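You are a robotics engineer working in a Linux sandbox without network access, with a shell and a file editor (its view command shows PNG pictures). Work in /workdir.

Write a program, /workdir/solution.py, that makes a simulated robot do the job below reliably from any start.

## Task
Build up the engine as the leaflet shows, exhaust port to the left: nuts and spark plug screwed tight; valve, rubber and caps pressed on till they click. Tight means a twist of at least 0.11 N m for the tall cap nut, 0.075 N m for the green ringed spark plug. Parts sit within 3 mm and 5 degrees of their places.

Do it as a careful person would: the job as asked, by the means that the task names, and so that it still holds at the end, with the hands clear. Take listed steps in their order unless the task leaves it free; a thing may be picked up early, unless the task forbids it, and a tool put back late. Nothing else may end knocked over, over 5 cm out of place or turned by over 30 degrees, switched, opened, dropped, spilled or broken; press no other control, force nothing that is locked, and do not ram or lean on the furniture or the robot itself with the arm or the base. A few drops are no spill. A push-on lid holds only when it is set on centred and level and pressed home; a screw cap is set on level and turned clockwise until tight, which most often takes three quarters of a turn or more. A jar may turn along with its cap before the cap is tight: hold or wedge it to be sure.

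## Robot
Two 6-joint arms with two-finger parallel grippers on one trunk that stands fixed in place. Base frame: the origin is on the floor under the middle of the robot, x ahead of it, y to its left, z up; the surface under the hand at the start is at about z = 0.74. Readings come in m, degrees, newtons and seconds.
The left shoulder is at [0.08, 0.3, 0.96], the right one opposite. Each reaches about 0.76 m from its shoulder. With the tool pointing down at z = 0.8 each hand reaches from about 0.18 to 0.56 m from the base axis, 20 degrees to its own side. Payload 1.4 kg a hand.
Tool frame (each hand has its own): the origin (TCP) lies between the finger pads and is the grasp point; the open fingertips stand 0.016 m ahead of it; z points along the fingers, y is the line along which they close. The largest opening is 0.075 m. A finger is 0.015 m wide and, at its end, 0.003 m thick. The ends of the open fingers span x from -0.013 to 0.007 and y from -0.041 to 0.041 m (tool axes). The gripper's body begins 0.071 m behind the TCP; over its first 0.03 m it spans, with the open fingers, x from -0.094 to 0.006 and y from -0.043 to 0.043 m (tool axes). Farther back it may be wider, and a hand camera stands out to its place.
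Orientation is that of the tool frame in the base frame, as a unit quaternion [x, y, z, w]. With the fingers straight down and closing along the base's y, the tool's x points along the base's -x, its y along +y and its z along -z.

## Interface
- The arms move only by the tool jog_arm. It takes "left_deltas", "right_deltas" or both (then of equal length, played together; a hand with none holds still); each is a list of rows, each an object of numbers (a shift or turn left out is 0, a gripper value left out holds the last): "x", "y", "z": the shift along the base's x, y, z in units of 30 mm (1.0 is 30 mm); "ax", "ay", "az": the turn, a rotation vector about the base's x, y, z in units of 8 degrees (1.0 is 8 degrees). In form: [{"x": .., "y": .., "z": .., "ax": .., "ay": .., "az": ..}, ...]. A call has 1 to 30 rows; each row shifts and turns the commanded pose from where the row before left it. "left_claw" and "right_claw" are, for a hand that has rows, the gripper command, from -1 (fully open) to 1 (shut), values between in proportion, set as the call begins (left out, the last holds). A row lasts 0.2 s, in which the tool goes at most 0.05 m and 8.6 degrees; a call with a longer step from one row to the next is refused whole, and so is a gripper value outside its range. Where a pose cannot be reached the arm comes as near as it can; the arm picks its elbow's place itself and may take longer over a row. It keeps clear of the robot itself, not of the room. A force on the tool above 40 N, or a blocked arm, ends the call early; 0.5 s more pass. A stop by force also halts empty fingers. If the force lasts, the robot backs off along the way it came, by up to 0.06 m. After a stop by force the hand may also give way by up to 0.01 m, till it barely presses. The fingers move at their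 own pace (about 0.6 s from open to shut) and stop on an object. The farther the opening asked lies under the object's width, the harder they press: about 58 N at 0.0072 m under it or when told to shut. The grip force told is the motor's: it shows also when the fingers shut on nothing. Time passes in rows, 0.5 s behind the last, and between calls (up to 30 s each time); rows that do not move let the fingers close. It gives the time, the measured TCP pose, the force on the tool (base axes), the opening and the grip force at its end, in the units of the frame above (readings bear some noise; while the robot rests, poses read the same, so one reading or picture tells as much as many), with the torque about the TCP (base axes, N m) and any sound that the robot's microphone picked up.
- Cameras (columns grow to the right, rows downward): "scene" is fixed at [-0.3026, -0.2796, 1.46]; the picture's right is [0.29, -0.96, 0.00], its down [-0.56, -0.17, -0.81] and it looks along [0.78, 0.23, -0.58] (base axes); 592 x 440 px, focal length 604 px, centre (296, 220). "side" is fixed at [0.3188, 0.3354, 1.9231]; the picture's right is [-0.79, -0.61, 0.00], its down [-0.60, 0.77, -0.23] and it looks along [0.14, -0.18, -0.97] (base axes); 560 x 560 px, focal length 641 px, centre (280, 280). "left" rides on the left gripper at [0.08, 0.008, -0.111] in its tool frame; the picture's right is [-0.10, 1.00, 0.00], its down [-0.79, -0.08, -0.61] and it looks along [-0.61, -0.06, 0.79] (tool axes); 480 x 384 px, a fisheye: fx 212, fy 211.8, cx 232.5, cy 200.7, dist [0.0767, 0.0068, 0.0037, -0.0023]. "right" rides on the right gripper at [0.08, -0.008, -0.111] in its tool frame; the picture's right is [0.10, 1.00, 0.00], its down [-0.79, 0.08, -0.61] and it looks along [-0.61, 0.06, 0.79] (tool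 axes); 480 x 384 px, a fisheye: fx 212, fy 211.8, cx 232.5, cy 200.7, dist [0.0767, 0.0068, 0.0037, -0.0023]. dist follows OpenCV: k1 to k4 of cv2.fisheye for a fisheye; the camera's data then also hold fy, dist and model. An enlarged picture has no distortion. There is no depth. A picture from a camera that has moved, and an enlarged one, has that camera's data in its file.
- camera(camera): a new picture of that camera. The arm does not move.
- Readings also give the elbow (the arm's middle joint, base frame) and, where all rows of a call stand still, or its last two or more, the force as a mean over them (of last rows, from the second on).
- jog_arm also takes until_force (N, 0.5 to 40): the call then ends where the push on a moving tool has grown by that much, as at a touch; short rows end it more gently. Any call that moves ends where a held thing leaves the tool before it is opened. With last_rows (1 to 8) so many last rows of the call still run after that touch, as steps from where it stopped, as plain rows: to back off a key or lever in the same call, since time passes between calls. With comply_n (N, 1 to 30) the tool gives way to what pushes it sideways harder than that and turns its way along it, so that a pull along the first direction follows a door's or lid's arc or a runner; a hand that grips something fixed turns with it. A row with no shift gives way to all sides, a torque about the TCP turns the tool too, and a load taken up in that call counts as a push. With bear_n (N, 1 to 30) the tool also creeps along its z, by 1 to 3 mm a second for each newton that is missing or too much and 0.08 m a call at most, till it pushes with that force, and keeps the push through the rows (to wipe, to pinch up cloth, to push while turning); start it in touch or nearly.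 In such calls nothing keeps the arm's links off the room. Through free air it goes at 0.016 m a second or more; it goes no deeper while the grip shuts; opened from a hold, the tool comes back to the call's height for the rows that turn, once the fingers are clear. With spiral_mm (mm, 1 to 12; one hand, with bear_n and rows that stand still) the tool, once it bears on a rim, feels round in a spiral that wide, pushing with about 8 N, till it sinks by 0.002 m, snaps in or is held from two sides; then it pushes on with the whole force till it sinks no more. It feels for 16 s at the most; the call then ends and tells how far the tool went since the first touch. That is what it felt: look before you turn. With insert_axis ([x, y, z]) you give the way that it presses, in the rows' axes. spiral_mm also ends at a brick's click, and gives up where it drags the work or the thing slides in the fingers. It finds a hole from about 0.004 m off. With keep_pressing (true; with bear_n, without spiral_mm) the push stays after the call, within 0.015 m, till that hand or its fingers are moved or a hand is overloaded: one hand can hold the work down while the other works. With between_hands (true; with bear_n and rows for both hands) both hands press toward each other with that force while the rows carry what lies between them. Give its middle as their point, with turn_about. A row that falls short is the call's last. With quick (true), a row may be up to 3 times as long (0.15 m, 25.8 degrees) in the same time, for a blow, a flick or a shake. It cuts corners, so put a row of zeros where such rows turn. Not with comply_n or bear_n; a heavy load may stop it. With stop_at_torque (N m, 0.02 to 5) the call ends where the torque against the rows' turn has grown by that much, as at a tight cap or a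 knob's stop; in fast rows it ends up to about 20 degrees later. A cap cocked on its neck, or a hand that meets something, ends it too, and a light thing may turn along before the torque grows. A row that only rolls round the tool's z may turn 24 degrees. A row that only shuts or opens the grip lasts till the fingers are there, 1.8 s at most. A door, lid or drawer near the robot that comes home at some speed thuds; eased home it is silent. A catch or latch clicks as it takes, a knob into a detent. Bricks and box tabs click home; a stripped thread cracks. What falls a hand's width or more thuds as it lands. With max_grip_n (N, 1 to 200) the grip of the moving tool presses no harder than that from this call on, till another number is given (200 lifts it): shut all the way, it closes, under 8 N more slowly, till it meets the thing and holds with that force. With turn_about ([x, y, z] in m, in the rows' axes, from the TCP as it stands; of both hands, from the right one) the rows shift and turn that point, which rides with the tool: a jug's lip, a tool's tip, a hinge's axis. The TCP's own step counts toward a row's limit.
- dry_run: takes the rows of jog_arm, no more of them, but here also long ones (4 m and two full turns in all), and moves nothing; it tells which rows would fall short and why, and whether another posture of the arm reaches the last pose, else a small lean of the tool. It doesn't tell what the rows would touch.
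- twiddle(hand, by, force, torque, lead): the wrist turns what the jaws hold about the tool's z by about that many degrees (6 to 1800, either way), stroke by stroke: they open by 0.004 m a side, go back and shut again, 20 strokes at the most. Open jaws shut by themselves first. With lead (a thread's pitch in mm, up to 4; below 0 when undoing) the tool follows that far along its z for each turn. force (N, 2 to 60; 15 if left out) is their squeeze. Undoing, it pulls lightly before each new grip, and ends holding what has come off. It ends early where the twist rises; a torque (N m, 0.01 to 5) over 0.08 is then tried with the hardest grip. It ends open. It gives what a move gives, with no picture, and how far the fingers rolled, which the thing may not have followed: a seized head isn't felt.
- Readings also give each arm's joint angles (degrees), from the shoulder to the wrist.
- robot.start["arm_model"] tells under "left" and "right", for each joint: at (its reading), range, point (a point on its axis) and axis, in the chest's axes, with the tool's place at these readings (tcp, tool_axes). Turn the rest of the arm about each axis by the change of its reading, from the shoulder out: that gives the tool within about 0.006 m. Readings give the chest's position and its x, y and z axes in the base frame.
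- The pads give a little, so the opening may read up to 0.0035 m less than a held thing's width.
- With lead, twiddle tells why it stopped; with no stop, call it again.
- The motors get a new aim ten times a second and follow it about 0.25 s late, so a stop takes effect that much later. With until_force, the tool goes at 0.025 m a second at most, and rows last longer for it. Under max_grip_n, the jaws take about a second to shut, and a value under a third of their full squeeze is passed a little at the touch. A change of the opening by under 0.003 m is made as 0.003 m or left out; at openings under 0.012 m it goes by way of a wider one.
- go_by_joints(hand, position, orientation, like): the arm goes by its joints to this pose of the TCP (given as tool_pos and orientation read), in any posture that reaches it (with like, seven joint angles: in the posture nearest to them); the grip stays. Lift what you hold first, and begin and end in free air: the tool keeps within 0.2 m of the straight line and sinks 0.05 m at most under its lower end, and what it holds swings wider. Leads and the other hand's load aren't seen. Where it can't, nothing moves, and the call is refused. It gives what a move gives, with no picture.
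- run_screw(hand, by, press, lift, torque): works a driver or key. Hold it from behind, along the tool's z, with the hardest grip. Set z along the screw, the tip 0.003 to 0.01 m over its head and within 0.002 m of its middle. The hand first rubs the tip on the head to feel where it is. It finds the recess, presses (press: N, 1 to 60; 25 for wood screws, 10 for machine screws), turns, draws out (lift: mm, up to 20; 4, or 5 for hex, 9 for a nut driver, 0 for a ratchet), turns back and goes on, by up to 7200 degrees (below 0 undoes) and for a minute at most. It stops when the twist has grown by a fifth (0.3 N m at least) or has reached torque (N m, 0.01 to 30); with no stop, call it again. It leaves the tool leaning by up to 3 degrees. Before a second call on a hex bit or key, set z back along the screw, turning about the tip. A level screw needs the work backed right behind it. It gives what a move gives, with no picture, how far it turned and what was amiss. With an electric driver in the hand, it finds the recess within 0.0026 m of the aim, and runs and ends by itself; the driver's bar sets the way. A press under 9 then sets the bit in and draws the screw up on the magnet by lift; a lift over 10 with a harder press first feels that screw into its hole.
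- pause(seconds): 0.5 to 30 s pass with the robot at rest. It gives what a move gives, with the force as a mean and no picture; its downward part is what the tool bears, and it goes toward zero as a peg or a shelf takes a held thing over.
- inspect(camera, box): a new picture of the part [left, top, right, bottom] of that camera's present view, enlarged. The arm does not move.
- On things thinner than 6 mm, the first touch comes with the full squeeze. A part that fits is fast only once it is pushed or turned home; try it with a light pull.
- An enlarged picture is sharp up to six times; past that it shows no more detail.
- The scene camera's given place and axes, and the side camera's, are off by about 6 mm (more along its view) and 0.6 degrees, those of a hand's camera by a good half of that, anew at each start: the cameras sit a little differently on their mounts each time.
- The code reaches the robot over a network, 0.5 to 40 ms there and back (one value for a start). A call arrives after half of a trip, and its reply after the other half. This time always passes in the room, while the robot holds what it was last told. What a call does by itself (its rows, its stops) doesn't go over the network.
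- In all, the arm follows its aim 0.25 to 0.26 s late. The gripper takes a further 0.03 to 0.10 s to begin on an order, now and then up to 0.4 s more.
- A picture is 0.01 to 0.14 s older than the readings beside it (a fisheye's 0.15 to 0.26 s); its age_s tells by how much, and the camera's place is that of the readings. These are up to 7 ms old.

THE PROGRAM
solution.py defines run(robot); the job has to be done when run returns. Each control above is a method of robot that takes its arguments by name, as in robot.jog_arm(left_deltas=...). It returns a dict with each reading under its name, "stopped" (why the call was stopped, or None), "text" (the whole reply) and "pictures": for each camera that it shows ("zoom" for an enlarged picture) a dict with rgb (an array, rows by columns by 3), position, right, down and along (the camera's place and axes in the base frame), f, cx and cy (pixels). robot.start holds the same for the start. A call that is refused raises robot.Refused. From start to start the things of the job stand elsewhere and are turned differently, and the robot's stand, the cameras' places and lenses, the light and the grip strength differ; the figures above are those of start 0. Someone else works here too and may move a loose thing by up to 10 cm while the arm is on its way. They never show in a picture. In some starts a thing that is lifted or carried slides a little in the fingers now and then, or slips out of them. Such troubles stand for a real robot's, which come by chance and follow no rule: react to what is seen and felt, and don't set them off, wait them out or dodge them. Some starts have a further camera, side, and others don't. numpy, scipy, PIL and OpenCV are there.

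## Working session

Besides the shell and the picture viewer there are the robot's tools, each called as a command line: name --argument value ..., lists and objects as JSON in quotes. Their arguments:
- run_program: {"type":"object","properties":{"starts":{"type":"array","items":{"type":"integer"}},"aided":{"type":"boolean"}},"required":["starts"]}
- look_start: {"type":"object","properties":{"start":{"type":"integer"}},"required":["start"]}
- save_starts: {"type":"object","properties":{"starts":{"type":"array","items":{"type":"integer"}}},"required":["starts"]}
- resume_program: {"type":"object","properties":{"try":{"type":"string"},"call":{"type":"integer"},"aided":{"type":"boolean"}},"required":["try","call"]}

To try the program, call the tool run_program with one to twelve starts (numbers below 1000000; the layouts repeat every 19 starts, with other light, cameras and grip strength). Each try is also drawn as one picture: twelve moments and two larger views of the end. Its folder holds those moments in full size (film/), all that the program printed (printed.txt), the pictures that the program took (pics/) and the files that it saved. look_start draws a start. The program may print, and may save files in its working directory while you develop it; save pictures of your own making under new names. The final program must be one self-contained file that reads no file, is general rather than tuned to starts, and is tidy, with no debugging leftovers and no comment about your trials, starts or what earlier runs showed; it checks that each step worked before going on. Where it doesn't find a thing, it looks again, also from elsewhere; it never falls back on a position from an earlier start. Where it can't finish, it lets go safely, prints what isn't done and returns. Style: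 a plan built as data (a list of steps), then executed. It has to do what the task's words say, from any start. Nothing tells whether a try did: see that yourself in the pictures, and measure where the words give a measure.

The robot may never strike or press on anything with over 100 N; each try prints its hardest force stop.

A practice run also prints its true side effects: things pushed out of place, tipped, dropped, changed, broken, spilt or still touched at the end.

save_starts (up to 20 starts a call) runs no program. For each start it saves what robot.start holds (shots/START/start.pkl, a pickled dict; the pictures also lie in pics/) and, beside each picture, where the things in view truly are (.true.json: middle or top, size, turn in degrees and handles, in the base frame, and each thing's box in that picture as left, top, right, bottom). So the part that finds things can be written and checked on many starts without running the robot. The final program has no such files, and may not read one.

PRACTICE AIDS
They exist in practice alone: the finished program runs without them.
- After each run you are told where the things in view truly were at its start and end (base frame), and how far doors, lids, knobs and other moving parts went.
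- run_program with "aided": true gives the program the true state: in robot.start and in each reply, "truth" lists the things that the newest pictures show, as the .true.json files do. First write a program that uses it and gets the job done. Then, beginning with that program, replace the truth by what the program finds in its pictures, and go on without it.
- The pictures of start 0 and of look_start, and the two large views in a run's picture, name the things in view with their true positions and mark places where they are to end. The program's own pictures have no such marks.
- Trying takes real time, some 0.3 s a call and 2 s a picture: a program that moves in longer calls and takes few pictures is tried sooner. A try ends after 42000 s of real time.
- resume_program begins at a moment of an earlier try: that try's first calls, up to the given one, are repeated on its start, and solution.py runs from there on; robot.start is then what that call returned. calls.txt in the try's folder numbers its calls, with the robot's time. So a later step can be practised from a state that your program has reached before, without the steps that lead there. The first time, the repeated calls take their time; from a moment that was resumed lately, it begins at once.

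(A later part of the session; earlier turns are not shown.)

```bash
cd /workdir; cat src/g_parts.py src/h_skills.py
```

```text
# ---------------------------------------------------------------- the parts, and how they may be held

def pinch(centre, across, width, reach, leans, cost=0.0):
    """Holds that close along a line through a part (mm), with the fingertips reaching so far past it.

    A lean is the tool's angle from the part's axis; above zero the hand's camera is on the low side."""
    holds = []
    for lean in leans:
        R = stance(heading(across) - math.pi / 2, lean * DEG)
        position = np.array(centre) - R @ [-0.3 * reach, 0, 16 - reach]
        holds.append((pose(position * MM, R), width * MM, cost))
    return holds


def wall_pinch(bore, outside, top, depth, sides, leans):
    """Holds with one finger in a bore and one outside, their lowest corner so deep under the top (mm)."""
    holds = []
    blade = np.vstack([[(FINGER_EDGE, 0, -59), (FINGER_EDGE, 0, 16)], np.c_[FINGER[:, 1], 0 * FINGER[:, 1], FINGER[:, 0]]])
    for side, way, lean in itertools.product(sides, (1, -1), leans):
        out = compass(side * DEG)
        R = stance(heading(way * out) - math.pi / 2, lean * DEG)
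        along, z = blade @ R.T @ np.cross(out, Z), blade @ R[2]
        low = z.argmin()
        rim = z[low] + depth
        ends = [np.interp(rim, z[part], along[part]) for part in (slice(low, None, -1), slice(low, None))]
        inner = math.sqrt(bore ** 2 - ((ends[0] - ends[1]) / 2) ** 2)
        position = out * (inner + outside) / 2 - np.cross(out, Z) * np.mean(ends) + Z * (top - rim)
        holds.append((pose(position * MM, R), (outside - inner) * MM, abs(lean - 20) / 60))
    return holds


def tipped(shape, tilt, spin=0.0):
    """The pose of a shape that is spun, then tipped over by so many degrees, and set down on the origin."""
    R = rot(Y * tilt * DEG) @ rot(Z * spin * DEG)
    return pose([*-(R @ shape.middle)[:2], -(shape.corners @ R[2]).min()], R)


MARGINS = (7 * MM, 4.5 * MM, 3 * MM)


class Sort:
    """A sort of thing: its shape, how many turns about z leave it the same (0 if round), and its colours.

    It may lie in each of its rests (tilt and spin), or lean on something at one of its slants. With a lift,
    it may lie that much higher, on something that it hides. After each of its twin turns it looks much the same."""

    def __init__(self, name, shape, order, hues, count=1, rests=((0, 0),), slants=(), lift=0.0, twins=()):
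        self.name, self.shape, self.order, self.hues, self.count, self.lift = name, shape, order, hues, count, lift
        self.rests = [tipped(shape, *rest) for rest in rests]
        self.twins = [about(shape.middle * Z, rot(np.array(twin) * DEG)) for twin in twins]
        self.slants = [tipped(shape, tilt, 30) for tilt in slants]

    def turned(self, rest, step):
        order = self.order if abs(rest[2, 2]) > 0.99 else 1
        return [turn(Z, yaw) @ rest for yaw in (np.arange(0, 2 * math.pi / order - 0.01, step) if order else [0.0])]


class Kind(Sort):
    """A sort of part. Its frame has z up as it sits in the engine, and the origin at its lower end."""

    def __init__(self, name, shape, order, hues, holds, grip, weight=0.0, **more):
        super().__init__(name, shape, order, hues, **more)
        self.grip, self.weight = grip, weight
        self.spins = poses_of(np.zeros(3), turns(2, np.arange(order or 24) * 2 * math.pi / (order or 24)))
        self.holds, self.widths, self.costs = (np.array(column) for column in zip(*holds))
        balls = hand_balls(self.widths.min() + 2 * MARGINS[-1])
        ways = np.array([rot(X * a) @ (x, 0, z) for a in (-0.5, -0.1, 0.1, 0.5) for x, z in polygon(1.0, 72)])
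        self.extremes = balls[np.unique((ways @ balls[:, :3].T + balls[:, 3]).argmax(1))]


ANY_LEAN = range(-96, 102, 6)
STEEP = range(-24, 66, 6)

GREY, YELLOW, WOOD = ["grey"], ["yellow", "wood"], ["wood"]
SLANTS = (66, 78, 102, 114, 126)
QUARTERS, FLIP = [90 * Z, 180 * Z, 270 * Z], [180 * X]

BLOCK = Sort("block", block_shape(), 1, WOOD, twins=QUARTERS)
BOARD = Sort("board", board_shape(), 1, WOOD, twins=[180 * Z])
RACK = Sort("rack", rack_shape(), 2, WOOD)
LEAFLET = Sort("leaflet", leaflet_shape(), 1, GREY)

OIL_CAP = Kind("oil cap", oil_cap_shape(), 0, YELLOW, pinch((0, 0, 17), Y, 26, 5, range(-176, 181, 8)), 40,
               rests=[(0, 0), (180, 0), (90, 0)], slants=(60,), twins=FLIP)
VALVE = Kind("valve", valve_shape(), 2, GREY,
             pinch((0, 0, 30.5), Y, 48, 4, ANY_LEAN) + pinch((0, 0, 30.5), X, 44, 4, ANY_LEAN, 0.3)
             + [hold for a in range(0, 180, 15) for hold in pinch((0, 0, 41), compass(a * DEG), 26, 3, STEEP, 0.5)],
             40, rests=[(0, 0), (52.4, 0), (72.9, 90), (180, 0)], twins=[90 * Z])
RUBBER = Kind("rubber", rubber_shape(), 0, GREY, pinch((0, 0, 21), Y, 36.7, 7, ANY_LEAN), 30,
              rests=[(0, 0), (180, 0), (90, 0)], twins=FLIP)
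DOWEL = Kind("dowel", dowel_shape(), 0, GREY, pinch((0, 0, 10.5), Y, 10, 4.5, ANY_LEAN), 40,
             count=2, rests=[(0, 0), (90, 0)])
BASE_GASKET = Kind("base gasket", gasket_shape(86, 26.6, 5.4, "green"), 4, ["green"],
                   wall_pinch(26.6, 43, 0.75, 5.5, [0], STEEP), 20, lift=0.014)
BARREL = Kind("barrel", barrel_shape(), 1, GREY, wall_pinch(21.2, 47, 74, 13, [0, 90, 180, 270], STEEP), 200, 6.3,
              twins=QUARTERS)
HEAD_GASKET = Kind("head gasket", gasket_shape(80, 22, 4, "copper"), 4, ["copper"],
                   wall_pinch(22, 40, 0.75, 5.5, [0], STEEP), 20, lift=0.014)
HEAD = Kind("head", head_shape(), 2, GREY, pinch((0, 0, 27), X, 33.2, 9, STEEP), 200, 3.0, twins=[90 * Z])
WASHER = Kind("washer", washer_shape(), 0, YELLOW, pinch((0, 0, 1.25), Y, 16, 3.5, STEEP), 40, count=4)
NUT = Kind("nut", nut_shape(), 0, GREY, pinch((0, 0, 19), Y, 15, 3.5, ANY_LEAN), 40,
           count=4, rests=[(0, 0), (90, 30)], slants=SLANTS, twins=FLIP)
PLUG = Kind("plug", plug_shape(), 0, GREY, pinch((0, 0, 46), Y, 12, 5, ANY_LEAN), 200,
            rests=[(90, 30), (98, 30)], slants=(0, 20, 40, *SLANTS))
PLUG_CAP = Kind("plug cap", plug_cap_shape(), 0, ["scarlet", "red"], pinch((0, 0, 27), Y, 21, 5, ANY_LEAN), 40,
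                rests=[(0, 0), (90, 0)], slants=SLANTS, twins=FLIP)

Thread = collections.namedtuple("Thread", "height opening grip twist")
NUT_THREAD = Thread(21, 0.024, 22, 0.11)
PLUG_THREAD = Thread(48, 0.024, 30, 0.075)


class Part(Body):
    fuzz = 0.8

    def __init__(self, kind, T):
        super().__init__(kind.name, kind.shape, T)
        self.kind, self.fitted = kind, False

    def place(self, T):
        self.T = T.copy() if self.parent is None else inv(self.parent.world()) @ T

    def like(self, T):
        """Its pose, but spun like another pose if it is round."""
        own = self.world()
        return own if self.kind.order else pose(own[:3, 3], swing(T[:3, 2], own[:3, 2]) @ T[:3, :3])

    def spun(self, motions):
        """These motions, and for a six-sided part also those that spin it."""
        T = self.world()
        spins = (0, 15, 30, 45) if self.kind in (NUT, PLUG) else (0,)
        return [motion @ about(T[:3, 3], rot(T[:3, 2] * a * DEG)) for motion in motions for a in spins]

    def hand_over(self, parent):
        self.T = self.world() if parent is None else inv(parent.world()) @ self.world()
        self.parent = parent


# ---------------------------------------------------------------- planning a move

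HOVER = 0.035
REGRASP_COST = 2.5


def exit_way(T):
    """The most upward way in the plane of the fingers."""
    return unit(Z - T[..., 2:3, 1] * T[..., :3, 1])


class Station:
    """The ways in which one arm can hold a part at one pose, and what each costs."""

    def __init__(self, arm, part, T, rise=HOVER, taking=True, extra=None, skip=()):
        self.arm, self.kind, self.T, self.taking, self.skip = arm, part.kind, T, taking, [part, *skip]
        kind = part.kind
        self.poses = T @ kind.spins[None] @ kind.holds[:, None]
        self.rise = rise * exit_way(self.poses)
        self.costs, self.q = np.full(self.poses.shape[:2], np.inf), np.zeros(self.poses.shape[:2] + (6,))
        self.openings = np.zeros(self.costs.shape)
        low = (self.poses[..., 2, :3] @ kind.extremes[:, :3].T - kind.extremes[:, 3]).min(-1) + self.poses[..., 2, 3] - TABLE
        able = (low > 0.3 * MM) & (np.abs(self.poses[..., 2, 1]) < 0.6)
        poses = self.poses[able]
        q, room = arm.linkage.readings(poses)
        room = np.minimum(room, arm.linkage.readings(poses_of(poses[:, :3, 3] + self.rise[able], poses[:, :3, :3]))[1])
        cost = (2 * np.exp(-np.maximum(room, 0) / (8 * DEG)) + np.exp(-low[able] / (1.5 * MM)) + 0.1 * (q[:, 5] / 1.5) ** 2
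                + 0.15 * (q[:, 4] - math.pi / 2) ** 2 + 6 * poses[:, 2, 1] ** 2 + (0 if extra is None else extra(poses)))
        self.q[able], self.costs[able] = q, np.where(room > 2 * DEG, cost, np.inf)
        self.costs += kind.costs[:, None] / 2

    def check(self, hold, spin):
        """Add what the things round about cost."""
        T, best = self.poses[hold, spin], np.inf
        path = self.arm.linkage.readings(np.array([shifted(T, k * self.rise[hold, spin]) for k in (0, 0.3, 1)]))[0]
        shut = self.arm.room.clearance(carried(T, hand_balls(self.kind.widths[hold])), self.skip, table=False)
        for margin in MARGINS if self.taking else MARGINS[-1:]:
            opening = min(self.kind.widths[hold] + 2 * margin, MOST_OPEN)
            balls = carried(T, hand_balls(opening))
            least = min(shut, self.arm.clearance(path, opening, self.skip, table=False))
            if least > 0.3 * MM and (balls[:, 2] - balls[:, 3]).min() > TABLE + 0.3 * MM:
                cost = 2 * math.exp(-least / (2.5 * MM)) + self.taking * (MARGINS[0] - margin) * 120
                if cost < best:
                    best, self.openings[hold, spin] = cost, opening
            if least > 6 * MM or least < -6 * MM:
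                break
        self.costs[hold, spin] += best
        self.openings[hold, spin] = max(self.openings[hold, spin], MM)

    def confirm(self, hold):
        """Check the best spin for a hold against the things round about. Tells whether it already was."""
        spin = int(self.costs[hold].argmin())
        known = self.openings[hold, spin] > 0
        if not known:
            self.check(hold, spin)
        return known


def best_touch(arms, poses, costs, opening, skip, rise=HOVER):
    """The arm and the pose, out of these, that are the best for reaching something with the empty hand."""
    options = []
    for arm in arms:
        q, room = arm.linkage.readings(poses)
        above, more = arm.linkage.readings(poses_of(poses[:, :3, 3] + rise * exit_way(poses), poses[:, :3, :3]))
        room = np.minimum(room, more)
        cost = costs + 2 * np.exp(-np.maximum(room, 0) / (8 * DEG)) + 0.1 * (q[:, 5] / 1.5) ** 2
        options += [(cost[k], arm, poses[k], np.linspace(q[k], above[k], 3)) for k in np.flatnonzero(room > 2 * DEG)]
    best = np.inf, None, None
    for cost, arm, T, path in sorted(options, key=lambda option: option[0]):
        if cost > best[0]:
            break
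        least = arm.clearance(path, opening, skip)
        if least > 0.3 * MM and cost + 2 * math.exp(-least / (2.5 * MM)) < best[0]:
            best = cost + 2 * math.exp(-least / (2.5 * MM)), arm, T
    return best[1:]


class Move:
    """One arm's way to take a part at one station and to put it down at another."""

    def __init__(self, source, target, hold):
        self.arm, self.final, self.width = source.arm, not target.taking, source.kind.widths[hold]
        first, second = (int(station.costs[hold].argmin()) for station in (source, target))
        self.grasp, self.opening = inv(source.T) @ source.poses[hold, first], source.openings[hold, first]
        self.centre = (source.kind.spins[first] @ source.kind.holds[hold])[:3, 3]
        self.goal = target.poses[hold, second] @ inv(self.grasp)


def free_spots(room, arms, part, count=11):
    """Places on the bench, within easy reach and apart from each other, where a part may be put down."""
    grid = np.array(list(itertools.product(*(np.arange(a + 0.05, b - 0.05, 0.02) for a, b in zip(*BENCH)))))
    points = apply(room.engine.T, level(grid, 0))
    free = np.min([points @ wall[:3] + wall[3] for wall in room.walls] + [grid[:, 1] - BENCH[0][1]], axis=0)
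    for body in room.bodies:
        if body is not part:
            hull = ConvexHull(apply(body.world(), body.shape.corners)[:, :2]).equations
            free = np.minimum(free, (points[:, :2] @ hull[:, :2].T + hull[:, 2]).max(1))
    free -= part.shape.radius * 0.85
    reaches = np.sort([np.linalg.norm((points - arm.linkage.foot)[:, :2], axis=1) for arm in arms], axis=0)
    worth = np.minimum(free, 0.05) / 0.05 - (np.abs(reaches[0] - 0.4) / 0.17) ** 2 + 0.5 * (reaches[-1] < 0.55)
    worth[(free < 0.008) | (points[:, 0] < 0.2 + part.shape.radius) | (reaches[0] > 0.62)] = -np.inf
    spots = []
    while len(spots) < count and worth.max() > -np.inf:
        spots.append((points[worth.argmax()], free[worth.argmax()]))
        worth[np.linalg.norm(points - spots[-1][0], axis=1) < 0.065] = -np.inf
    return spots


def stopovers(room, arms, part):
    """Poses in which a part may rest between two holds, each with its cost."""
    for spot, free in free_spots(room, arms, part):
        for rest in part.kind.rests:
            for T in part.kind.turned(rest, 30 * DEG):
                yield shifted(T, spot), REGRASP_COST + 2 * math.exp(-free / 0.015)


def cheapest_way(stations, tolls, goals, most):
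    """The cheapest chain of moves from the first station of an arm to its goal, and its cost."""
    costs = np.array([[station.costs.min(1) for station in row] for row in stations])
    while True:
        rested, layers, ends = np.r_[0, np.full(len(tolls) - 1, np.inf)], [], []
        for _ in range(most):
            taken = rested[:, None] + costs
            put = (taken.min(1)[:, None] + costs).transpose(1, 0, 2).reshape(len(tolls), -1)
            ends.append(taken.min(1) + [goal.costs.min(1) for goal in goals])
            layers.append((taken.argmin(1), put.argmin(1)))
            rested = put.min(1) + tolls
        if np.min(ends) == np.inf:
            return [], np.inf
        last, side, hold = np.unravel_index(np.argmin(ends), np.shape(ends))
        target, chain, sure = goals[side], [], True
        for layer in range(last, -1, -1):
            node = layers[layer][0][side, hold]
            chain.insert(0, (stations[side][node], target, hold))
            sure &= stations[side][node].confirm(hold) & target.confirm(hold)
            costs[side, node, hold] = stations[side][node].costs[hold].min()
            if target in stations[side]:
                costs[side, stations[side].index(target), hold] = target.costs[hold].min()
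            if layer:
                side, hold = divmod(layers[layer - 1][1][node], costs.shape[2])
                target = stations[side][node]
        if sure:
            return [Move(*link) for link in chain], float(np.min(ends))


def plan_moves(arms, part, goals):
< truncated lines 285-292 >
...ay(stations, [np.inf] + [toll for _, toll in stops], goals, 4)
    return moves, cost
# ---------------------------------------------------------------- handling parts

class Hands(Survey):
    """Taking parts up and bringing them to their places."""

    def examine(self, arm, part, slack=0.012, doubt=0.005):
        """Find a resting part again in a close picture. Tells how well it matches there."""
        view, start = arm.picture(part.centre(), part.shape.radius + slack), part.T.copy()
        motions = [about(part.centre(), rot(Z * a * DEG)) for a in (0, -6, 6, -12, 12)]
        match = refind(view, part, self.covers(arm), part.spun(motions), slack, np.array([doubt, doubt, 0.0015]),
                       (1.5 * DEG, 1.5 * DEG, 8 * DEG), np.eye(3))[0]
        trace('examine', part.name, match, gap(start, part.T)[:3] * 1000, gap(start, part.T)[3:] / DEG)
        show(view, [part], 'examine')
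        if match < 0.6:
            part.T = start
        return match

    def examine_load(self, arm):
        """Find how the part sits in the fingers. Tells how well it matches."""
        part, axes = arm.load, arm.hand.T[:3, :3]
        view, start = arm.picture(part.centre(), part.shape.radius + 0.008), part.T.copy()
        tips = apply(arm.hand.T, [0, 0, 0.01])
        motions = [about(tips, rot(axes[:, 1] * a * DEG)) for a in (0, -6, 6, -12, 12)]
        match = refind(view, part, [], part.spun(motions), 0.006, np.array([0.0015, 0.0006, 0.0015]), (2 * DEG, 5 * DEG, 3 * DEG), axes)[0]
        trace('load', part.name, match, gap(start, part.T)[:3] * 1000, gap(start, part.T)[3:] / DEG, 'sd', np.sqrt(np.diag(part.spread))[:3] * 1000)
        show(view, [part], 'load')
        if match < 0.55:
            part.T = start
        return match

    def get_level(self, arm, point):
        """Learn from a wide picture of the big things round a point how high the hand is."""
        view, start = arm.picture(point, 0.16), arm.hand.T.copy()
        bodies = [body for body in self.fixtures if norm(body.centre() - point) < 0.2]
        free = [arm.hand.doubt(0.002, 0.005)] + [body.doubt((0.003, 0.003, 1e-5), (1e-5, 1e-5, 0.02)) for body in bodies]
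        results = fit([(view, body) for body in bodies + [self.engine]], free, self.covers(arm), reach=6 * MM)
        trace('level', np.array(results).T, gap(start, arm.hand.T)[:3] * 1000, gap(start, arm.hand.T)[3:] / DEG)
        show(view, bodies + [self.engine], 'level', self.covers(arm))
        arm.learn()

    def take(self, move, part):
        arm, grasp, opening, start = move.arm, move.grasp, move.opening, part.T
        arm.other.park()
        arm.jaws(opening)
        rise = HOVER * exit_way(part.T @ grasp)
        arm.travel(arm.postures(shifted(part.T @ grasp, rise))[0], rest=3)
        self.get_level(arm, part.centre())
        if self.examine(arm, part, doubt=0.002) < 0.6:
            raise Trouble(f"the {part.name} is not where it was")
        arm.glide(shifted(part.like(start) @ grasp, rise * 0.4), step=0.007, rest=3, free=True)
        self.examine(arm, part, 0.004, 0.001)
        goal = part.like(start) @ grasp
        arm.glide(shifted(goal, rise * 0.03), step=0.005)
        arm.settle(goal)
        arm.jaws(0, part.kind.grip, rows=7)
        trace('grip', arm.opening * 1000, arm.reply[arm.side + '_grasp_force'])
        part.hand_over(arm.hand)
        arm.load = part
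        part.T[1, 3] -= apply(inv(arm.hand.T) @ part.like(start), move.centre)[1]
        arm.glide(shifted(arm.hand.T, rise), step=0.008, rest=3)
        self.examine_load(arm)

    def marks(self):
        return [self.engine, self.tips] + [body for body in self.room.bodies if getattr(body, "fitted", False)]

    def orient(self, arm, point, unsure=None):
        """Learn from a wide picture of the engine where the hand is. Gives the view."""
        view = arm.picture((point + self.place(30, 0, 70)) / 2, 0.11)
        arm.hand.doubt(0.003, 0.01)
        fit([(view, body) for body in self.marks() if body is not unsure], [arm.hand], self.covers(arm), reach=6 * MM)
        arm.learn()
        return view

    def locate(self, arm, part, poses, shift=2 * MM, turn_by=4 * DEG):
        """Find which of these poses, roughly, a part on the engine has. Tells how well it matches."""
        self.orient(arm, part.centre(), part)
        view, results = arm.picture(part.centre(), part.shape.radius + 0.015), []
        for T in poses:
            part.place(T)
            fit([(view, part)], [part.doubt(shift, turn_by)], self.covers(arm), reach=3 * MM)
            results.append((fit([(view, part)], [part], self.covers(arm), MM)[0][0], part.world()))
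        match, T = max(results, key=lambda result: result[0])
        part.place(T)
        trace('locate', part.name, np.array([m for m, _ in results]), gap(poses[0], T) * np.repeat([1000, 1 / DEG], 3))
        show(view, [part], 'locate', self.covers(arm))
        return match

    def watch(self, arm, mouth, path):
        """Bring the other arm's camera to where it sees a mouth from the side. Tells whether it got there."""
        part, point = arm.load, mouth[:3, 3]
        hand = Frame(shifted(mouth, 3 * MM * Z) @ inv(part.T))
        bodies = [Body(body.name, body.shape, body.T, hand) for body in arm.cover()]
        bodies += [body for body in self.room.bodies if body is not part]
        ahead = heading(point - apply(hand.T, arm.mount[:3, 3]))
        held = Body(part.name, part.shape, part.T, hand)

        def want(eyes):
            way = point - eyes
            return 4 * np.cos(np.arctan2(way[:, 1], way[:, 0]) - ahead) ** 2

        def sees(eye):
            points = apply(held.world(), part.shape.outline(apply(inv(held.world()), eye))[0])
            points = points[thinned(len(points), 200)]
            points = points[unhidden(eye, points, [held], held)]
            rim = point + level(polygon(4 * MM, 6), 1.5 * MM)
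            return unhidden(eye, points, bodies).mean() > 0.35 and unhidden(eye, rim, bodies).mean() > 0.8

        return arm.other.face(point, (0.19, 0.3), (10, 42), want, sees, path)

    def line_up(self, arm, point, watched):
        """Find in close pictures how the load stands to the engine. Tells how well the load matches."""
        part, marks, arms = arm.load, self.marks(), [arm, arm.other][:1 + watched]
        start = arm.hand.T.copy(), part.T.copy()
        radius = max(0.04, part.shape.radius + 0.005)
        views = [one.picture((point + part.centre()) / 2, radius) for one in arms]
        free = [arm.hand.doubt(0.0015, 0.005), arm.other.hand.doubt(0.0005, 0.001)]
        free += [part.doubt((0.002, 0.0006, 0.002), (1 * DEG, 3 * DEG, 2 * DEG), arm.hand.T[:3, :3])]
        free += [body.doubt(0.3 * MM, 0.4 * DEG) for body in marks[2:]]
        covers = self.covers(arm) + arm.cover()
        fit([(view, body) for view in views for body in marks], free, covers, reach=3 * MM)
        fit([(view, part) for view in views], [part], covers, reach=3 * MM)
        results = fit([(view, body) for body in [part] + marks for view in views], free, covers, reach=MM)
        trace('line up', np.array(results[:3 * len(views)]).T[0], gap(start[0], arm.hand.T)[:3] * 1000, 'part', gap(start[1], part.T)[:3] * 1000, 'sd', np.sqrt(np.diag(part.spread))[:3] * 1000)
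        for view in views:
            show(view, [part] + marks, 'line up', covers)
        for one in arms:
            one.learn()
        return min(match for match, _ in results[:len(views)])

    def misfit(self, arm, mouth):
        """The load's height over a mouth, the weighted move that would line it up, and the weights."""
        part = arm.load
        way, error = arm.sinking(part.world()[:3, 3]), gap(part.world(), mouth)
        height = -error[2]
        error[:3] -= way * error[2] / way[2]
        trace('off', error[:2] * 1000, 'height', height * 1000, error[3:] / DEG)
        if not 2.5 * MM < height < 8 * MM:
            error[:3] += way * (height - 5 * MM) / -way[2]
        lever = float(np.clip(part.shape.radius, 0.018, 0.04))
        error[3:5] *= max(0, 1 - 0.5 * MM / lever / max(norm(error[3:5]), 1e-9))
        weights = np.diag([1, 1, 1, lever, lever, lever if part.kind.order else 0])
        weights[:3, :3] -= 0.7 * np.outer(way, way)
        return height, error, weights

    def insert(self, arm, mouth, depth, tolerance=0.6 * MM, watched=True):
        """Bring the load over the pose at which it enters its place, and lower it so deep."""
        part = arm.load

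        def tool(height):
            goal = mouth()
            if not part.kind.order:
                goal = pose(goal[:3, 3], swing(part.world()[:3, 2], goal[:3, 2]) @ part.world()[:3, :3])
            return shifted(goal, height * Z) @ inv(part.T)

        watched = watched and self.watch(arm, mouth(), arm.postures(np.array([tool(h) for h in (0.04, 0.0, -0.06)]))[0])
        trace('watched', watched)
        if watched:
            self.orient(arm.other, mouth()[:3, 3])
        for attempt in range(3):
            self.orient(arm, mouth()[:3, 3])
            self.examine_load(arm)
            arm.glide(tool(7.5 * MM), step=0.005, free=True)
            for count in range(12):
                self.line_up(arm, mouth()[:3, 3], watched)
                height, error, weights = self.misfit(arm, mouth())
                if norm(weights @ error) < tolerance * (1 + count / 16):
                    break
                arm.nudge_by(error, part.world()[:3, 3], weights)
            arm.sink(part.world()[:3, 3], height + depth)
            self.line_up(arm, mouth()[:3, 3], watched)
            error = gap(mouth(), part.world())
            trace('lowered', error * np.repeat([1000, 1 / DEG], 3))
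            if error[2] < -depth / 2 and norm(error[:2]) < 2.5 * MM:
                return tool
            arm.glide(tool(12 * MM), step=0.005)
        raise Trouble(f"the {part.name} does not go on")

    def bed(self, arm, seat):
        """Lower the load along its guides to its seat, stirring it where it hangs."""
        part = arm.load
        arm.glide(shifted(seat, -2 * MM * Z) @ inv(part.T), step=0.005)
        for force in (3, 5, 7, 9):
            trace('bed', gap(seat, part.world()) * np.repeat([1000, 1 / DEG], 3))
            if gap(seat, part.world())[2] < 2 * MM:
                break
            arm.shake(part.centre(), 2 * MM, force + part.kind.weight / 2)

    def release(self, arm, margin=3 * MM, rise=HOVER):
        arm.load.hand_over(None)
        arm.load = None
        arm.play([arm.q] * 2)
        arm.jaws(min(arm.opening + 2 * margin + 1.5 * MM, MOST_OPEN), rows=4)
        arm.glide(shifted(arm.hand.T, rise * exit_way(arm.hand.T)), step=0.006)

    def put_down(self, arm, T):
        """Set the load on the bench."""
        part = arm.load
        arm.travel(arm.postures(shifted(T, 0.025 * Z) @ inv(part.T))[0], rest=3)
        self.examine_load(arm)
        arm.glide(shifted(T, 4 * MM * Z) @ inv(part.T), step=0.007, rest=0)
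        arm.glide(shifted(T, -4 * MM * Z) @ inv(part.T), step=0.002)
        trace('put down', gap(T, part.world()) * np.repeat([1000, 1 / DEG], 3))
        self.release(arm, 5 * MM)
        part.T = pose((*part.T[:2, 3], T[2, 3]), T[:3, :3])

    def stroke(self, part, seat, thread):
        """The arm and the hand poses of the longest clockwise stroke that can be made on a seated part."""
        options = []
        for arm, lean in itertools.product(self.arms, range(24, 60, 6)):
            hold = pinch((0, 0, thread.height), Y, 0, 3, [lean])[0][0]
            yaws = heading(seat[:3, 3] - arm.linkage.foot) - np.arange(-120, 121, 5) * DEG
            poses = poses_of(seat[:3, 3], turns(2, yaws)) @ hold
            q, room = arm.linkage.readings(poses)
            room = np.minimum(room, arm.linkage.readings(poses_of(poses[:, :3, 3] + 0.012 * Z, poses[:, :3, :3]))[1])
            room = [r if r > 0 and arm.clearance(one[None], thread.opening, [part]) > MM else -1 for one, r in zip(q, room)]
            for steps in (24, 12):
                windows = np.lib.stride_tricks.sliding_window_view(room, steps + 1).min(1)
                first = int(windows.argmax())
                if windows[first] > 3 * DEG:
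                    cost = 24 / steps + lean / 90 + 2 * math.exp(-windows[first] / (5 * DEG))
                    options.append((cost, arm, poses[first:first + steps + 1]))
        if not options:
            raise Trouble(f"no hand can turn the {part.name}")
        return min(options, key=lambda option: option[0])[1:]

    def gauge(self, arm, part, seat):
        """How high a part on its thread stands over its seat."""
        self.orient(arm, seat[:3, 3], part)
        view, start = arm.picture(part.centre(), part.shape.radius + 0.01), part.world()
        part.place(pose((*seat[:2, 3], start[2, 3]), swing(start[:3, 2], Z) @ start[:3, :3]))
        match = refind(view, part, self.covers(arm), part.spun([np.eye(4)]), 0.005, np.array([0.0005, 0.0005, 0.003]),
                       (2 * DEG, 2 * DEG, 10 * DEG), np.eye(3))[0]
        show(view, [part], 'gauge')
        trace('gauge', match, gap(seat, part.world())[:3] * 1000, angle(part.world()[:3, 2], Z) / DEG)
        if match < 0.55:
            raise Trouble(f"the {part.name} is not on its thread")
        return gap(seat, part.world())[2]

    def screw(self, part, seat, thread):
        """Turn a part that stands on its thread till the fingers slip on it."""
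        arm, poses = self.stroke(part, seat, thread)
        trace('stroke', arm.side, len(poses), angle(poses[0, :3, 2], -Z) / DEG)
        arm.other.park()
        arm.jaws(thread.opening)
        height = gap(seat, part.world())[2]
        rise = (part.shape.high[2] - thread.height * MM + 0.02) * Z
        arm.travel(arm.postures(shifted(poses[0], height * Z + rise))[0], rest=3)

        def path():
            return arm.postures(poses_of(poses[:, :3, 3] + height * Z, poses[:, :3, :3]))[0]

        def turn_once(**claw):
            twists = []
            for piece, options in ((path()[1:-6], claw), (path()[-6:], {})):
                arm.follow(piece, rest=1, push=arm.leaning(-2 * Z, seat[:3, 3]), **options)
                twists.append(arm.reply[arm.side + "_ft_torque"][2])
            arm.follow(path()[-2::-2], wait=4, **arm.claw(thread.opening))
            return np.array(twists)

        height = self.gauge(arm, part, seat)
        arm.glide(shifted(poses[0], height * Z), step=0.006)
        idle, slips = turn_once(), 0
        for count in range(1, 30 * 24 // len(poses) * 2):
            twist = np.max(turn_once(wait=7, **arm.claw(0, thread.grip)) - idle)
            trace('twist', twist, idle)
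            slips = slips + 1 if twist > thread.twist else 0
            if slips == 2 or count % 4 == 0:
                height = self.gauge(arm, part, seat)
            if slips == 2:
                break
        arm.glide(shifted(arm.hand.T, rise), step=0.008)
        return slips == 2 and height < 1.5 * MM
```

```bash
cd /workdir; cat src/e_arm.py
```

```text
# ---------------------------------------------------------------- the room and the arms

class Body(Frame):
    """A thing with a shape and a pose."""

    def __init__(self, name, shape, T, parent=None, halo=-0.25 * MM):
        super().__init__(T, parent, shape)
        self.name, self.halo = name, halo

    def centre(self):
        return apply(self.world(), self.shape.middle)


def trunk_shape():
    s = Shape(10)
    s.box((-250, -431, 780), (160, 431, 860), "black")
    s.box((-250, -380, 815), (120, 380, 895), "black")
    for side in (1, -1):
        s.lathe([(60, 850), (60, 1015)], "black", at(55, side * 300))
    s.box((-160, -50, 895), (-30, 50, 1500), "black")
    return s.finish()


class Room:
    """Everything that stands on or by the bench."""

    def __init__(self):
        self.trunk = Body("trunk", trunk_shape(), np.eye(4))
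        self.bodies = []
        self.engine = None
        self.walls = np.zeros((0, 4))

    def clearance(self, balls, skip=(), table=True):
        """The least gap between the balls (rows of x, y, z and radius) and the things."""
        balls = balls.reshape(-1, 4)
        least = (balls[:, 2] - balls[:, 3]).min() - TABLE if table else 1.0
        for wall in self.walls:
            least = min(least, (balls[:, :3] @ wall[:3] + wall[3] - balls[:, 3]).min())
        low, high = (balls[:, :3] - balls[:, 3:]).min(0), (balls[:, :3] + balls[:, 3:]).max(0)
        for body in self.bodies:
            centre = body.centre()
            if body not in skip and norm(centre - np.clip(centre, low, high)) < body.shape.radius + 0.04:
                least = min(least, body.shape.gap(apply(inv(body.world()), balls[:, :3]), balls[:, 3]))
        return least

    def floor(self, points):
        """The height of what there is to rest on under each point."""
        heights = np.full(points.shape[:-1], TABLE)
        for body in self.bodies:
            if body.shape.floors:
                local = apply(inv(body.world()), points)
                for x, y, wide, deep, top in body.shape.floors:
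                    heights[(np.abs(local[..., 0] - x) < wide) & (np.abs(local[..., 1] - y) < deep)] = TABLE + top
        return heights

    def dropped(self, shape, T):
        """A pose, lowered or raised till the shape rests on something."""
        points = apply(T, shape.skin[:, :3])
        return shifted(T, Z * (self.floor(points) - points[:, 2]).max())


def carried(poses, balls):
    """Balls given in a frame, at each of its poses."""
    points = balls[:, :3] @ np.swapaxes(poses[..., :3, :3], -1, -2) + poses[..., None, :3, 3]
    return np.concatenate([points, np.broadcast_to(balls[:, 3:], points.shape[:-1] + (1,))], -1)


def hand_balls(opening):
    """Balls that cover the hand; those far from the fingertips are padded, since their place is less sure."""
    finger = FINGER_BALLS + [0, opening / 2, 0, 0]
    balls = np.vstack([finger, finger * [1, -1, 1, 1], PALM_BALLS])
    balls[:, 3] += 0.03 * np.maximum(np.linalg.norm(balls[:, :3] * [1, 0, 1], axis=1) - 0.02, 0)
    return balls


def stance(yaw, pitch, roll=0.0):
    """Tool orientations that lean from straight down towards a heading, then roll about the fingers."""
    return turns(2, yaw) @ turns(1, -pitch) @ DOWN @ turns(2, roll)


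def poses_of(positions, matrices):
    T = np.zeros(np.broadcast_shapes(np.shape(positions)[:-1], np.shape(matrices)[:-2]) + (4, 4))
    T[..., :3, :3], T[..., :3, 3], T[..., 3, 3] = matrices, positions, 1
    return T


FOLDED = np.radians([0, -52, 130, 58, 90, 0])
ROOM_TO_LIMITS = 4 * DEG
MOST_OPEN = 0.075
JOINT_COST = np.array([1.5, 1.0, 1.0, 0.6, 0.6, 0.4])
UNLOADED = np.array([True, False, False, False, True, True])
JITTER = np.array([0.08, 0.13, 0.17, 0.2, 0.2, 0.3]) * DEG
STIFFNESS = np.array([80.0, 80.0, 80.0, 10.0, 10.0, 10.0])


class Arm:
    """One arm with its hand and camera. Poses are the true ones, as far as they are known."""

    def __init__(self, robot, side, room):
        self.robot, self.side, self.room = robot, side, room
        self.linkage = Linkage(robot.start, side)
        self.lens = robot.start["pictures"][side]
        self.other = self.load = self.command = None
        self.fix, self.fixed_at = np.eye(4), FOLDED
        self.q, self.slack = FOLDED, np.zeros(6)
        self.adrift, self.boost = False, np.full(6, 1.1)
        self.droop, self.drag, self.lessons = np.radians([0, -0.3, 0, 0, 0, 0]), np.zeros(6), np.zeros(6)
        self.read(robot.start)
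        axes = rot(rotvec(np.c_[self.lens["right"], self.lens["down"], self.lens["along"]]))
        self.mount = inv(self.told) @ pose(self.lens["position"], axes)

    # ---- readings

    def read(self, reply):
        self.reply = reply
        self.told = pose(reply[self.side + "_tool_pos"], Rotation.from_quat(reply[self.side + "_orientation"]).as_matrix())
        before, self.q = self.q, self.linkage.angles(reply[self.side + "_joint angles"], self.told[:3, 3])
        self.opening = float(reply[self.side + "_opening"])
        if self.command is None:
            self.command = self.q
        self.aim = self.command - self.burden(self.q)
        lead = self.aim - self.q
        loose = np.where(np.abs(lead) > 0.15 * DEG, np.sign(lead), self.slack + (self.q - before) / (0.16 * DEG))
        self.slack = np.clip(np.where(UNLOADED, loose, lead / self.friction(self.q)), -1, 1)
        self.hand = Frame(self.correction(self.q) @ self.modelled())
        self.fingers = [Body("finger", shape, pose((0, side * self.opening / 2, 0)), self.hand, 0.6 * MM)
                        for side, shape in FINGERS.items()]
        self.palm = Body("palm", PALM, np.eye(4), self.hand, 3 * MM)
        if self.load is not None:
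            self.load.parent = self.hand

    def modelled(self):
        return self.linkage.true(self.q, self.slack)[2]

    def correction(self, q):
        """What the last sighting of the engine added to the model; it fades away from that posture."""
        share = math.exp(-(norm(q - self.fixed_at) / 0.6) ** 2)
        anchor = self.linkage.links(self.fixed_at)[2]
        return blend(anchor, self.fix @ anchor, share) @ inv(anchor)

    def learn(self):
        """Keep what a fit has found of the hand's pose."""
        self.fix, self.fixed_at = self.hand.T @ inv(self.modelled()), self.q

    def postures(self, T):
        """The readings that give these poses of the hand, and the room left to the joints' limits."""
        middle = self.linkage.readings(T.reshape(-1, 4, 4)[-1])[0]
        return self.linkage.readings(inv(self.correction(middle)) @ T)

    def friction(self, q):
        """How far the command must be ahead of each joint to keep it moving."""
        load = np.abs(self.linkage.weight(q))
        return (np.array([0.35, 0.35, 0.6, 1.0, 0.95, 0.74]) + load * [0, 0.12, 0.08, 0.25, 0, 0]) * DEG + self.drag

    def burden(self, q):
        """How far the command must be ahead of each joint to carry the arm and its load."""
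        if self.load is None:
            return self.droop
        points, axes, T = self.linkage.links(q)
        centre = (T @ np.r_[apply(self.load.T, self.load.shape.middle), 1])[..., None, :3]
        return self.droop + self.load.kind.weight * np.cross(axes, centre - points)[..., 2] / STIFFNESS

    # ---- keeping clear

    def limb_balls(self, q):
        points, axes, _ = self.linkage.true(q)
        back = unit(points[..., 2, :] - points[..., 3, :])
        knee = points[..., 2, :] + 0.055 * np.cross(axes[..., 2, :], back)
        spans = [(points[..., 1, :], points[..., 2, :], 5, 0.05), (knee, points[..., 3, :], 6, 0.045),
                 (points[..., 4, :], points[..., 4, :] - 0.06 * axes[..., 4, :], 3, 0.04)]
        return np.stack([np.concatenate([a + (b - a) * share, np.full(a.shape[:-1] + (1,), radius)], -1)
                         for a, b, count, radius in spans for share in np.linspace(0, 1, count)], -2)

    def outline(self, q):
        """A few coarse balls for the whole arm."""
        hand = np.array([(-0.04, 0, -0.15, 0.04), (-0.07, 0, -0.07, 0.06), (-0.02, 0, -0.07, 0.06),
                         (-0.01, 0, -0.015, 0.045), (0.04, 0, -0.122, 0.025), (0.088, 0, -0.122, 0.025)])
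        if self.load is not None:
            hand = np.vstack([hand, np.r_[apply(self.load.T, self.load.shape.middle), self.load.shape.radius]])
        return np.concatenate([self.limb_balls(q), carried(self.linkage.true(q)[2], hand)], -2)

    def apart(self, q, other_q):
        a, b = self.outline(q).reshape(-1, 1, 4), self.other.outline(other_q).reshape(1, -1, 4)
        return float((np.linalg.norm(a[..., :3] - b[..., :3], axis=2) - a[..., 3] - b[..., 3]).min())

    def clearance(self, q, opening=None, skip=(), table=True):
        """The least gap between the empty arm, in any of these postures, and the room or the trunk."""
        hand = carried(self.linkage.true(q)[2], hand_balls(self.opening if opening is None else opening))
        limbs = self.limb_balls(q)
        outer = np.concatenate([hand[..., ::3, :], hand[..., -len(PALM_BALLS):, :], limbs[..., 6:, :]], -2).reshape(-1, 4)
        least = min(self.room.trunk.shape.gap(outer[:, :3], outer[:, 3]) - 0.005,
                    self.room.clearance(limbs[..., 3:, :], skip) - 0.01)
        return least if least < 0 else min(least, self.room.clearance(hand, skip, table))

    def free(self, path):
        """The least gap on a way through open space, the load and the other arm included."""
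        skip = [self.load]
        least = min(self.apart(path, self.other.q) - 0.005, self.clearance(path, skip=skip))
        if self.load is not None and least > 0:
            load = carried(self.linkage.true(path)[2] @ self.load.T, self.load.shape.skin)
            outer = load.reshape(-1, 4)
            least = min(least, self.room.clearance(load, skip), self.room.trunk.shape.gap(outer[:, :3], outer[:, 3]))
        return least

    def divided(self, corners, shift, turn_by):
        """Postures along straight lines in joint space, close enough for the tool to move in such steps."""
        path = [corners[0][None]]
        for a, b in zip(corners, corners[1:]):
            T = self.linkage.links(np.linspace(a, b, 9))[2]
            steps = np.array([gap(P, Q) for P, Q in zip(T, T[1:])])
            count = 8 * max(np.linalg.norm(steps[:, :3], axis=1).max() / shift,
                            np.linalg.norm(steps[:, 3:], axis=1).max() / turn_by)
            path.append(np.linspace(a, b, int(count) + 2)[1:])
        return np.vstack(path)

    def detours(self, start, goal):
        yield []
        for lift in (8, 16, 28):
            up = np.array([0, -lift, 0, lift / 2, 0, 0]) * DEG
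            yield [(start + goal) / 2 + up]
            yield [start + up]
            yield [goal + up]
            yield [start + up, goal + up]
        yield [np.r_[q[0], FOLDED[1:]] for q in (start, goal)]
        chance = np.random.default_rng(0)
        for spread in np.linspace(0.1, 0.5, 60):
            up = np.array([0, -spread, 0, 0, 0, 0])
            yield [q + up + chance.normal(0, spread / 2, 6) for q in (start, goal)]

    def route(self, goal):
        """Corners in joint space of a free way to a posture."""
        ends = [min(self.free(q[None]), 0.02) - 0.003 for q in (self.q, goal)]
        limits = self.linkage.limits + [ROOM_TO_LIMITS, -ROOM_TO_LIMITS]
        for detour in self.detours(self.q, goal):
            corners = [self.q] + [np.clip(q, np.maximum(limits[:, 0], [-2, -2, 0.5, -2, 0, -3]), limits[:, 1])
                                  for q in detour] + [goal]
            path = self.divided(corners, 0.02, 8 * DEG)
            if (self.free(path[:3]) > min(ends) and self.free(path[-3:]) > min(ends)
                    and (len(path) < 7 or self.free(path[3:-3]) > max(min(ends), 0.012))):
                return corners
        raise Trouble(f"the {self.side} arm finds no free way")

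    # ---- moving

    def play(self, aims, **options):
        """Command these postures, one a row. Tells why the arm stopped early, if it did."""
        rows, last, aims = [], self.linkage.links(self.command)[2], np.asarray(aims)
        for T in self.linkage.links(aims + self.burden(aims))[2]:
            step = gap(last, T)
            count = int(max(norm(step[:3]) / 0.049, norm(step[3:]) / (8.5 * DEG))) + 1
            values = np.r_[step[:3] / 0.03, step[3:] / (8 * DEG)] / count
            for k in range(count):
                rows.append((dict(zip(("x", "y", "z", "ax", "ay", "az"), values.tolist())),
                             pose(last[:3, 3] + step[:3] * (k + 1) / count,
                                  rot(step[3:] * (k + 1) / count) @ last[:3, :3])))
            last = T
        for first in range(0, len(rows), 30):
            part = rows[first:first + 30]
            reply = self.robot.jog_arm(**{self.side + "_deltas": [row for row, _ in part]}, **options)
            trouble = reply["stopped"] or ("out of reach" if "out of reach" in reply["text"] else None)
            self.command = None if trouble else self.linkage.solve(part[-1][1])[0]
            self.read(reply)
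            if trouble:
                self.adrift = True
                return trouble
        return None

    def follow(self, path, rest=2, push=0.0, free=False, wait=0, **options):
        """Go along postures, with the command ahead of each joint by its friction and by a push."""
        path = np.vstack([self.q, path])
        leads, lead = [], np.clip((self.aim - self.q) / self.friction(self.q), -1, 1)
        for k in range(1, len(path)):
            ahead = path[min(k + 2, len(path) - 1)] - path[k - 1]
            moving = np.minimum(np.abs(ahead) / (0.12 * DEG), 1) ** 2
            lead = moving * np.sign(ahead) + (1 - moving) * lead * 0.5
            leads.append(lead)
        aims = path[1:] + np.array(leads) * (self.friction(path[1:]) - self.linkage.errors[PLAY]) + push
        eased = [path[-1]] if self.load is not None and self.load.kind.weight else []
        trouble = self.play(np.vstack([self.q] * wait + [aims] + [aims[-1]] * rest + eased), **options)
        record('follow', self, path)
        if free and rest > 1 and not eased and not trouble:
            way = np.sign(path[-1] - path[-2]) * (np.abs(path[-1] - path[-2]) > 0.2 * DEG)
            self.lessons += np.abs(way)
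            change = np.abs(way) * np.clip(self.q - path[-1], -DEG, DEG) * np.maximum(1 / (self.lessons + 6), 0.04)
            self.droop, self.drag = self.droop - change, np.maximum(self.drag - change * way, -0.25 * DEG)
        return trouble

    def travel(self, goal, rest=2):
        """Go through open space to a posture."""
        if self.adrift:
            self.anchor()
        speed = 0.04 if self.load is None else 0.032
        trouble = self.follow(self.divided(self.route(goal), speed, 8 * DEG)[1:], rest, free=True)
        if trouble or np.abs(self.q - goal).max() > 6 * DEG:
            raise Trouble(f"the {self.side} arm did not get through: {trouble}")

    def anchor(self):
        """Set the command anew, since it is not known exactly after a stop."""
        try:
            reply = self.robot.go_by_joints(hand=self.side, position=self.told[:3, 3].tolist(),
                                            orientation=Rotation.from_matrix(self.told[:3, :3]).as_quat().tolist(),
                                            like=list(self.reply[self.side + "_joint angles"]))
        except self.robot.Refused:
            return
        self.command, self.adrift = self.q, False
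        self.read(reply)

    def park(self):
        goal = FOLDED + [-5 * DEG, 0, 0, 0, 0, 0]
        if np.abs(self.q - goal).max() > 6 * DEG:
            self.travel(goal, rest=0)

    def glide(self, goal, step=0.012, rest=2, free=False):
        """Go straight to a pose."""
        way = gap(self.hand.T, goal)
        count = int(max(norm(way[:3]) / step, norm(way[3:]) / (500 * step * DEG))) + 1
        path, room = self.postures(np.array([blend(self.hand.T, goal, (k + 1) / count) for k in range(count)]))
        if room.min() < -3 * DEG:
            raise Trouble(f"the {self.side} arm cannot reach")
        return self.follow(path, rest, free=free)

    def sinking(self, point):
        """The way in which a point of the hand goes down when the shoulder alone turns."""
        return unit(self.linkage.jacobian(self.q, point)[:3, 1])

    def nudge_by(self, error, point, weights):
        """Make up for a small shift and turn of a point of the hand, by a short tug on the fewest joints."""
        J, error, options = weights @ self.linkage.jacobian(self.q, point), weights @ error, []
        for chosen in itertools.product((0, 1), repeat=6):
            step = np.linalg.solve((J * chosen).T @ (J * chosen) + 1e-4 * np.eye(6), (J * chosen).T @ error)
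            options.append((norm(error - J @ step) ** 2 + norm(J * chosen * JITTER) ** 2, step))
        step = min(options[1:], key=lambda option: option[0])[1]
        way, start, play = np.sign(step), self.q, self.linkage.errors[PLAY]
        link = start + play * self.slack
        end, friction = link + step - play * way, self.friction(start) * way
        tug, hold = (np.where(step, end + friction * share, self.aim) for share in (self.boost, 0.55))
        self.play([tug, tug, hold])
        share = (self.q + play * self.slack - link) / np.where(step, step, np.nan)
        trace('   step', step / DEG, 'share', share, 'boost', self.boost)
        self.boost = np.clip(self.boost * np.where(share < 0.45, 1.13, np.where(share > 1.6, 0.88, 1)), 0.7, 2.2)

    def settle(self, goal, tolerance=1.2 * MM, tries=4):
        """Bring the fingertips close to where a pose puts them."""
        weights = np.diag([1, 1, 1, 0.02, 0.02, 0.02])
        for _ in range(tries):
            error = gap(self.hand.T, goal)
            trace('settle', weights @ error * 1000)
            if norm(weights @ error) < tolerance:
                break
            self.nudge_by(error, self.hand.T[:3, 3], weights)

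    def sink(self, point, depth):
        """Lower a point of the hand by turning the shoulder alone, which keeps it from straying sideways."""
        by = depth / -self.linkage.jacobian(self.q, point)[2, 1]
        aims = np.tile(self.q + (self.aim - self.q) * 0.5, (6, 1))
        aims[:, 1] = self.q[1] + self.friction(self.q)[1] * 1.1 + by * np.array([0, 0.25, 0.5, 0.75, 1, 1])
        return self.play(aims)

    def leaning(self, force, point):
        """The lead of the command with which a point of the hand pushes with a force."""
        torque = self.linkage.jacobian(self.q, point)[:3].T @ force
        return torque / STIFFNESS

    def shake(self, point, radius, force, rounds=2):
        """Stir a point of the hand round in small circles while it pushes down."""
        start = self.hand.T
        shares = np.abs(np.sin(np.linspace(0, math.pi, 8 * rounds + 2)[1:])) ** 0.5
        circles = [shifted(start, radius * share * compass(k * math.pi / 4)) for k, share in enumerate(shares)]
        self.follow(self.postures(np.array(circles))[0], rest=0, push=self.leaning(-force * Z, point))

    def press(self, point, force):
        """Push a point of the hand down with a force, and ease off again."""
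        start, lead = self.q, self.leaning(-force * Z, point)
        way = gap(*self.linkage.links(np.array([start, start + lead]))[2])
        shares = np.linspace(0, 1, int(max(norm(way[:3]) / 0.03, norm(way[3:]) / (6 * DEG))) + 2)
        self.play(start + np.r_[shares[1:], 1, 1, shares[-2::-1]][:, None] * lead)
        return "heard" in self.reply["text"]

    def claw(self, opening, force=200):
        """The order to open or shut the fingers; they press with this force at the most."""
        return {self.side + "_claw": float(np.clip(1 - 2 * opening / MOST_OPEN, -1, 1)), "max_grip_n": force}

    def jaws(self, opening, force=200, rows=1):
        return self.play([self.aim] * rows, **self.claw(opening, force))

    # ---- seeing

    def box_round(self, centre, half):
        """The box of the fisheye picture whose enlargement covers a square, given as slopes off the axis."""
        lens = self.lens
        matrix = np.array([[lens["f"], 0, lens["cx"]], [0, lens.get("fy", lens["f"]), lens["cy"]], [0, 0, 1.0]])
        dist, size = np.array(lens["dist"], float), lens["rgb"].shape[1::-1]
        corners = np.array([[-1, -1], [1, -1], [1, 1], [-1, 1.0]])
        pixels = cv2.fisheye.distortPoints((centre + half * corners)[None], matrix, dist)[0]
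        box = np.array([max(pixels[0, 0], pixels[3, 0]), max(pixels[0, 1], pixels[1, 1]),
                        min(pixels[1, 0], pixels[2, 0]), min(pixels[2, 1], pixels[3, 1])])
        box[:2] = np.clip(box[:2], 0, np.array(size) - 20.0)
        box[2:] = np.clip(box[2:], box[:2] + 20, size)
        return box.tolist()

    def picture(self, point, radius):
        """An enlarged picture of the ball round a point."""
        local = apply(inv(self.hand.T @ self.mount), point)
        depth = max(local[2], 0.03)
        half = min(max(radius * norm(local) / depth ** 2, 0.17), 1.1)
        reply = self.robot.inspect(camera=self.side, box=self.box_round(np.clip(local[:2] / depth, -1.3, 1.3), half))
        view = View(reply["pictures"]["zoom"], Frame(self.mount, self.hand))
        view.arm, view.covers = self, self.fingers + [self.palm]
        view.limbs = np.vstack([self.limb_balls(self.q)[:11], self.other.outline(self.other.q)])
        return view

    def cover(self):
        """The arm as another camera sees it."""
        return self.fingers + [self.palm, Body("camera", CAMERA, np.eye(4), self.hand, 2 * MM)]

    def viewpoints(self, point, far, rise, want=None):
        """Postures from which the camera sees a point past the fingers, the most convenient first."""
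        outward = heading(point - self.linkage.foot)
        yaw, pitch, roll, distance = (a.ravel() for a in np.meshgrid(
            outward + np.arange(-180, 180, 15) * DEG, np.arange(90 - rise[1], 91 - rise[0], 8) * DEG,
            np.array([-70, -35, 0, 35, 70]) * DEG, np.linspace(*far, 4)))
        R = stance(yaw, pitch, roll)
        eyes = point - R[:, :, 2] * distance[:, None]
        R = R @ turns(1, np.array(11 * DEG))
        q, room = self.linkage.readings(poses_of(eyes - R @ self.mount[:3, 3], R))
        cost = np.linalg.norm((q - self.q) * JOINT_COST, axis=1) + 8 * (distance - far[0])
        if want is not None:
            cost += want(eyes)
        order = [k for k in np.argsort(cost) if room[k] > 2 * ROOM_TO_LIMITS]
        return q[order], eyes[order]

    def face(self, point, far=(0.2, 0.32), rise=(35, 90), want=None, sees=None, avoid=None):
        """Take the camera to where it sees a point. Tells whether there is such a place."""
        ways = 0
        for q, eye in itertools.islice(zip(*self.viewpoints(point, far, rise, want)), 400):
            if avoid is not None and self.apart(q, avoid) < 0.015:
                continue
            if (sees is None or sees(eye)) and self.free(q[None]) > 0.025:
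                try:
                    self.travel(q, rest=3)
                    return True
                except Trouble:
                    ways += 1
                    if ways > 2:
                        break
        return False
```

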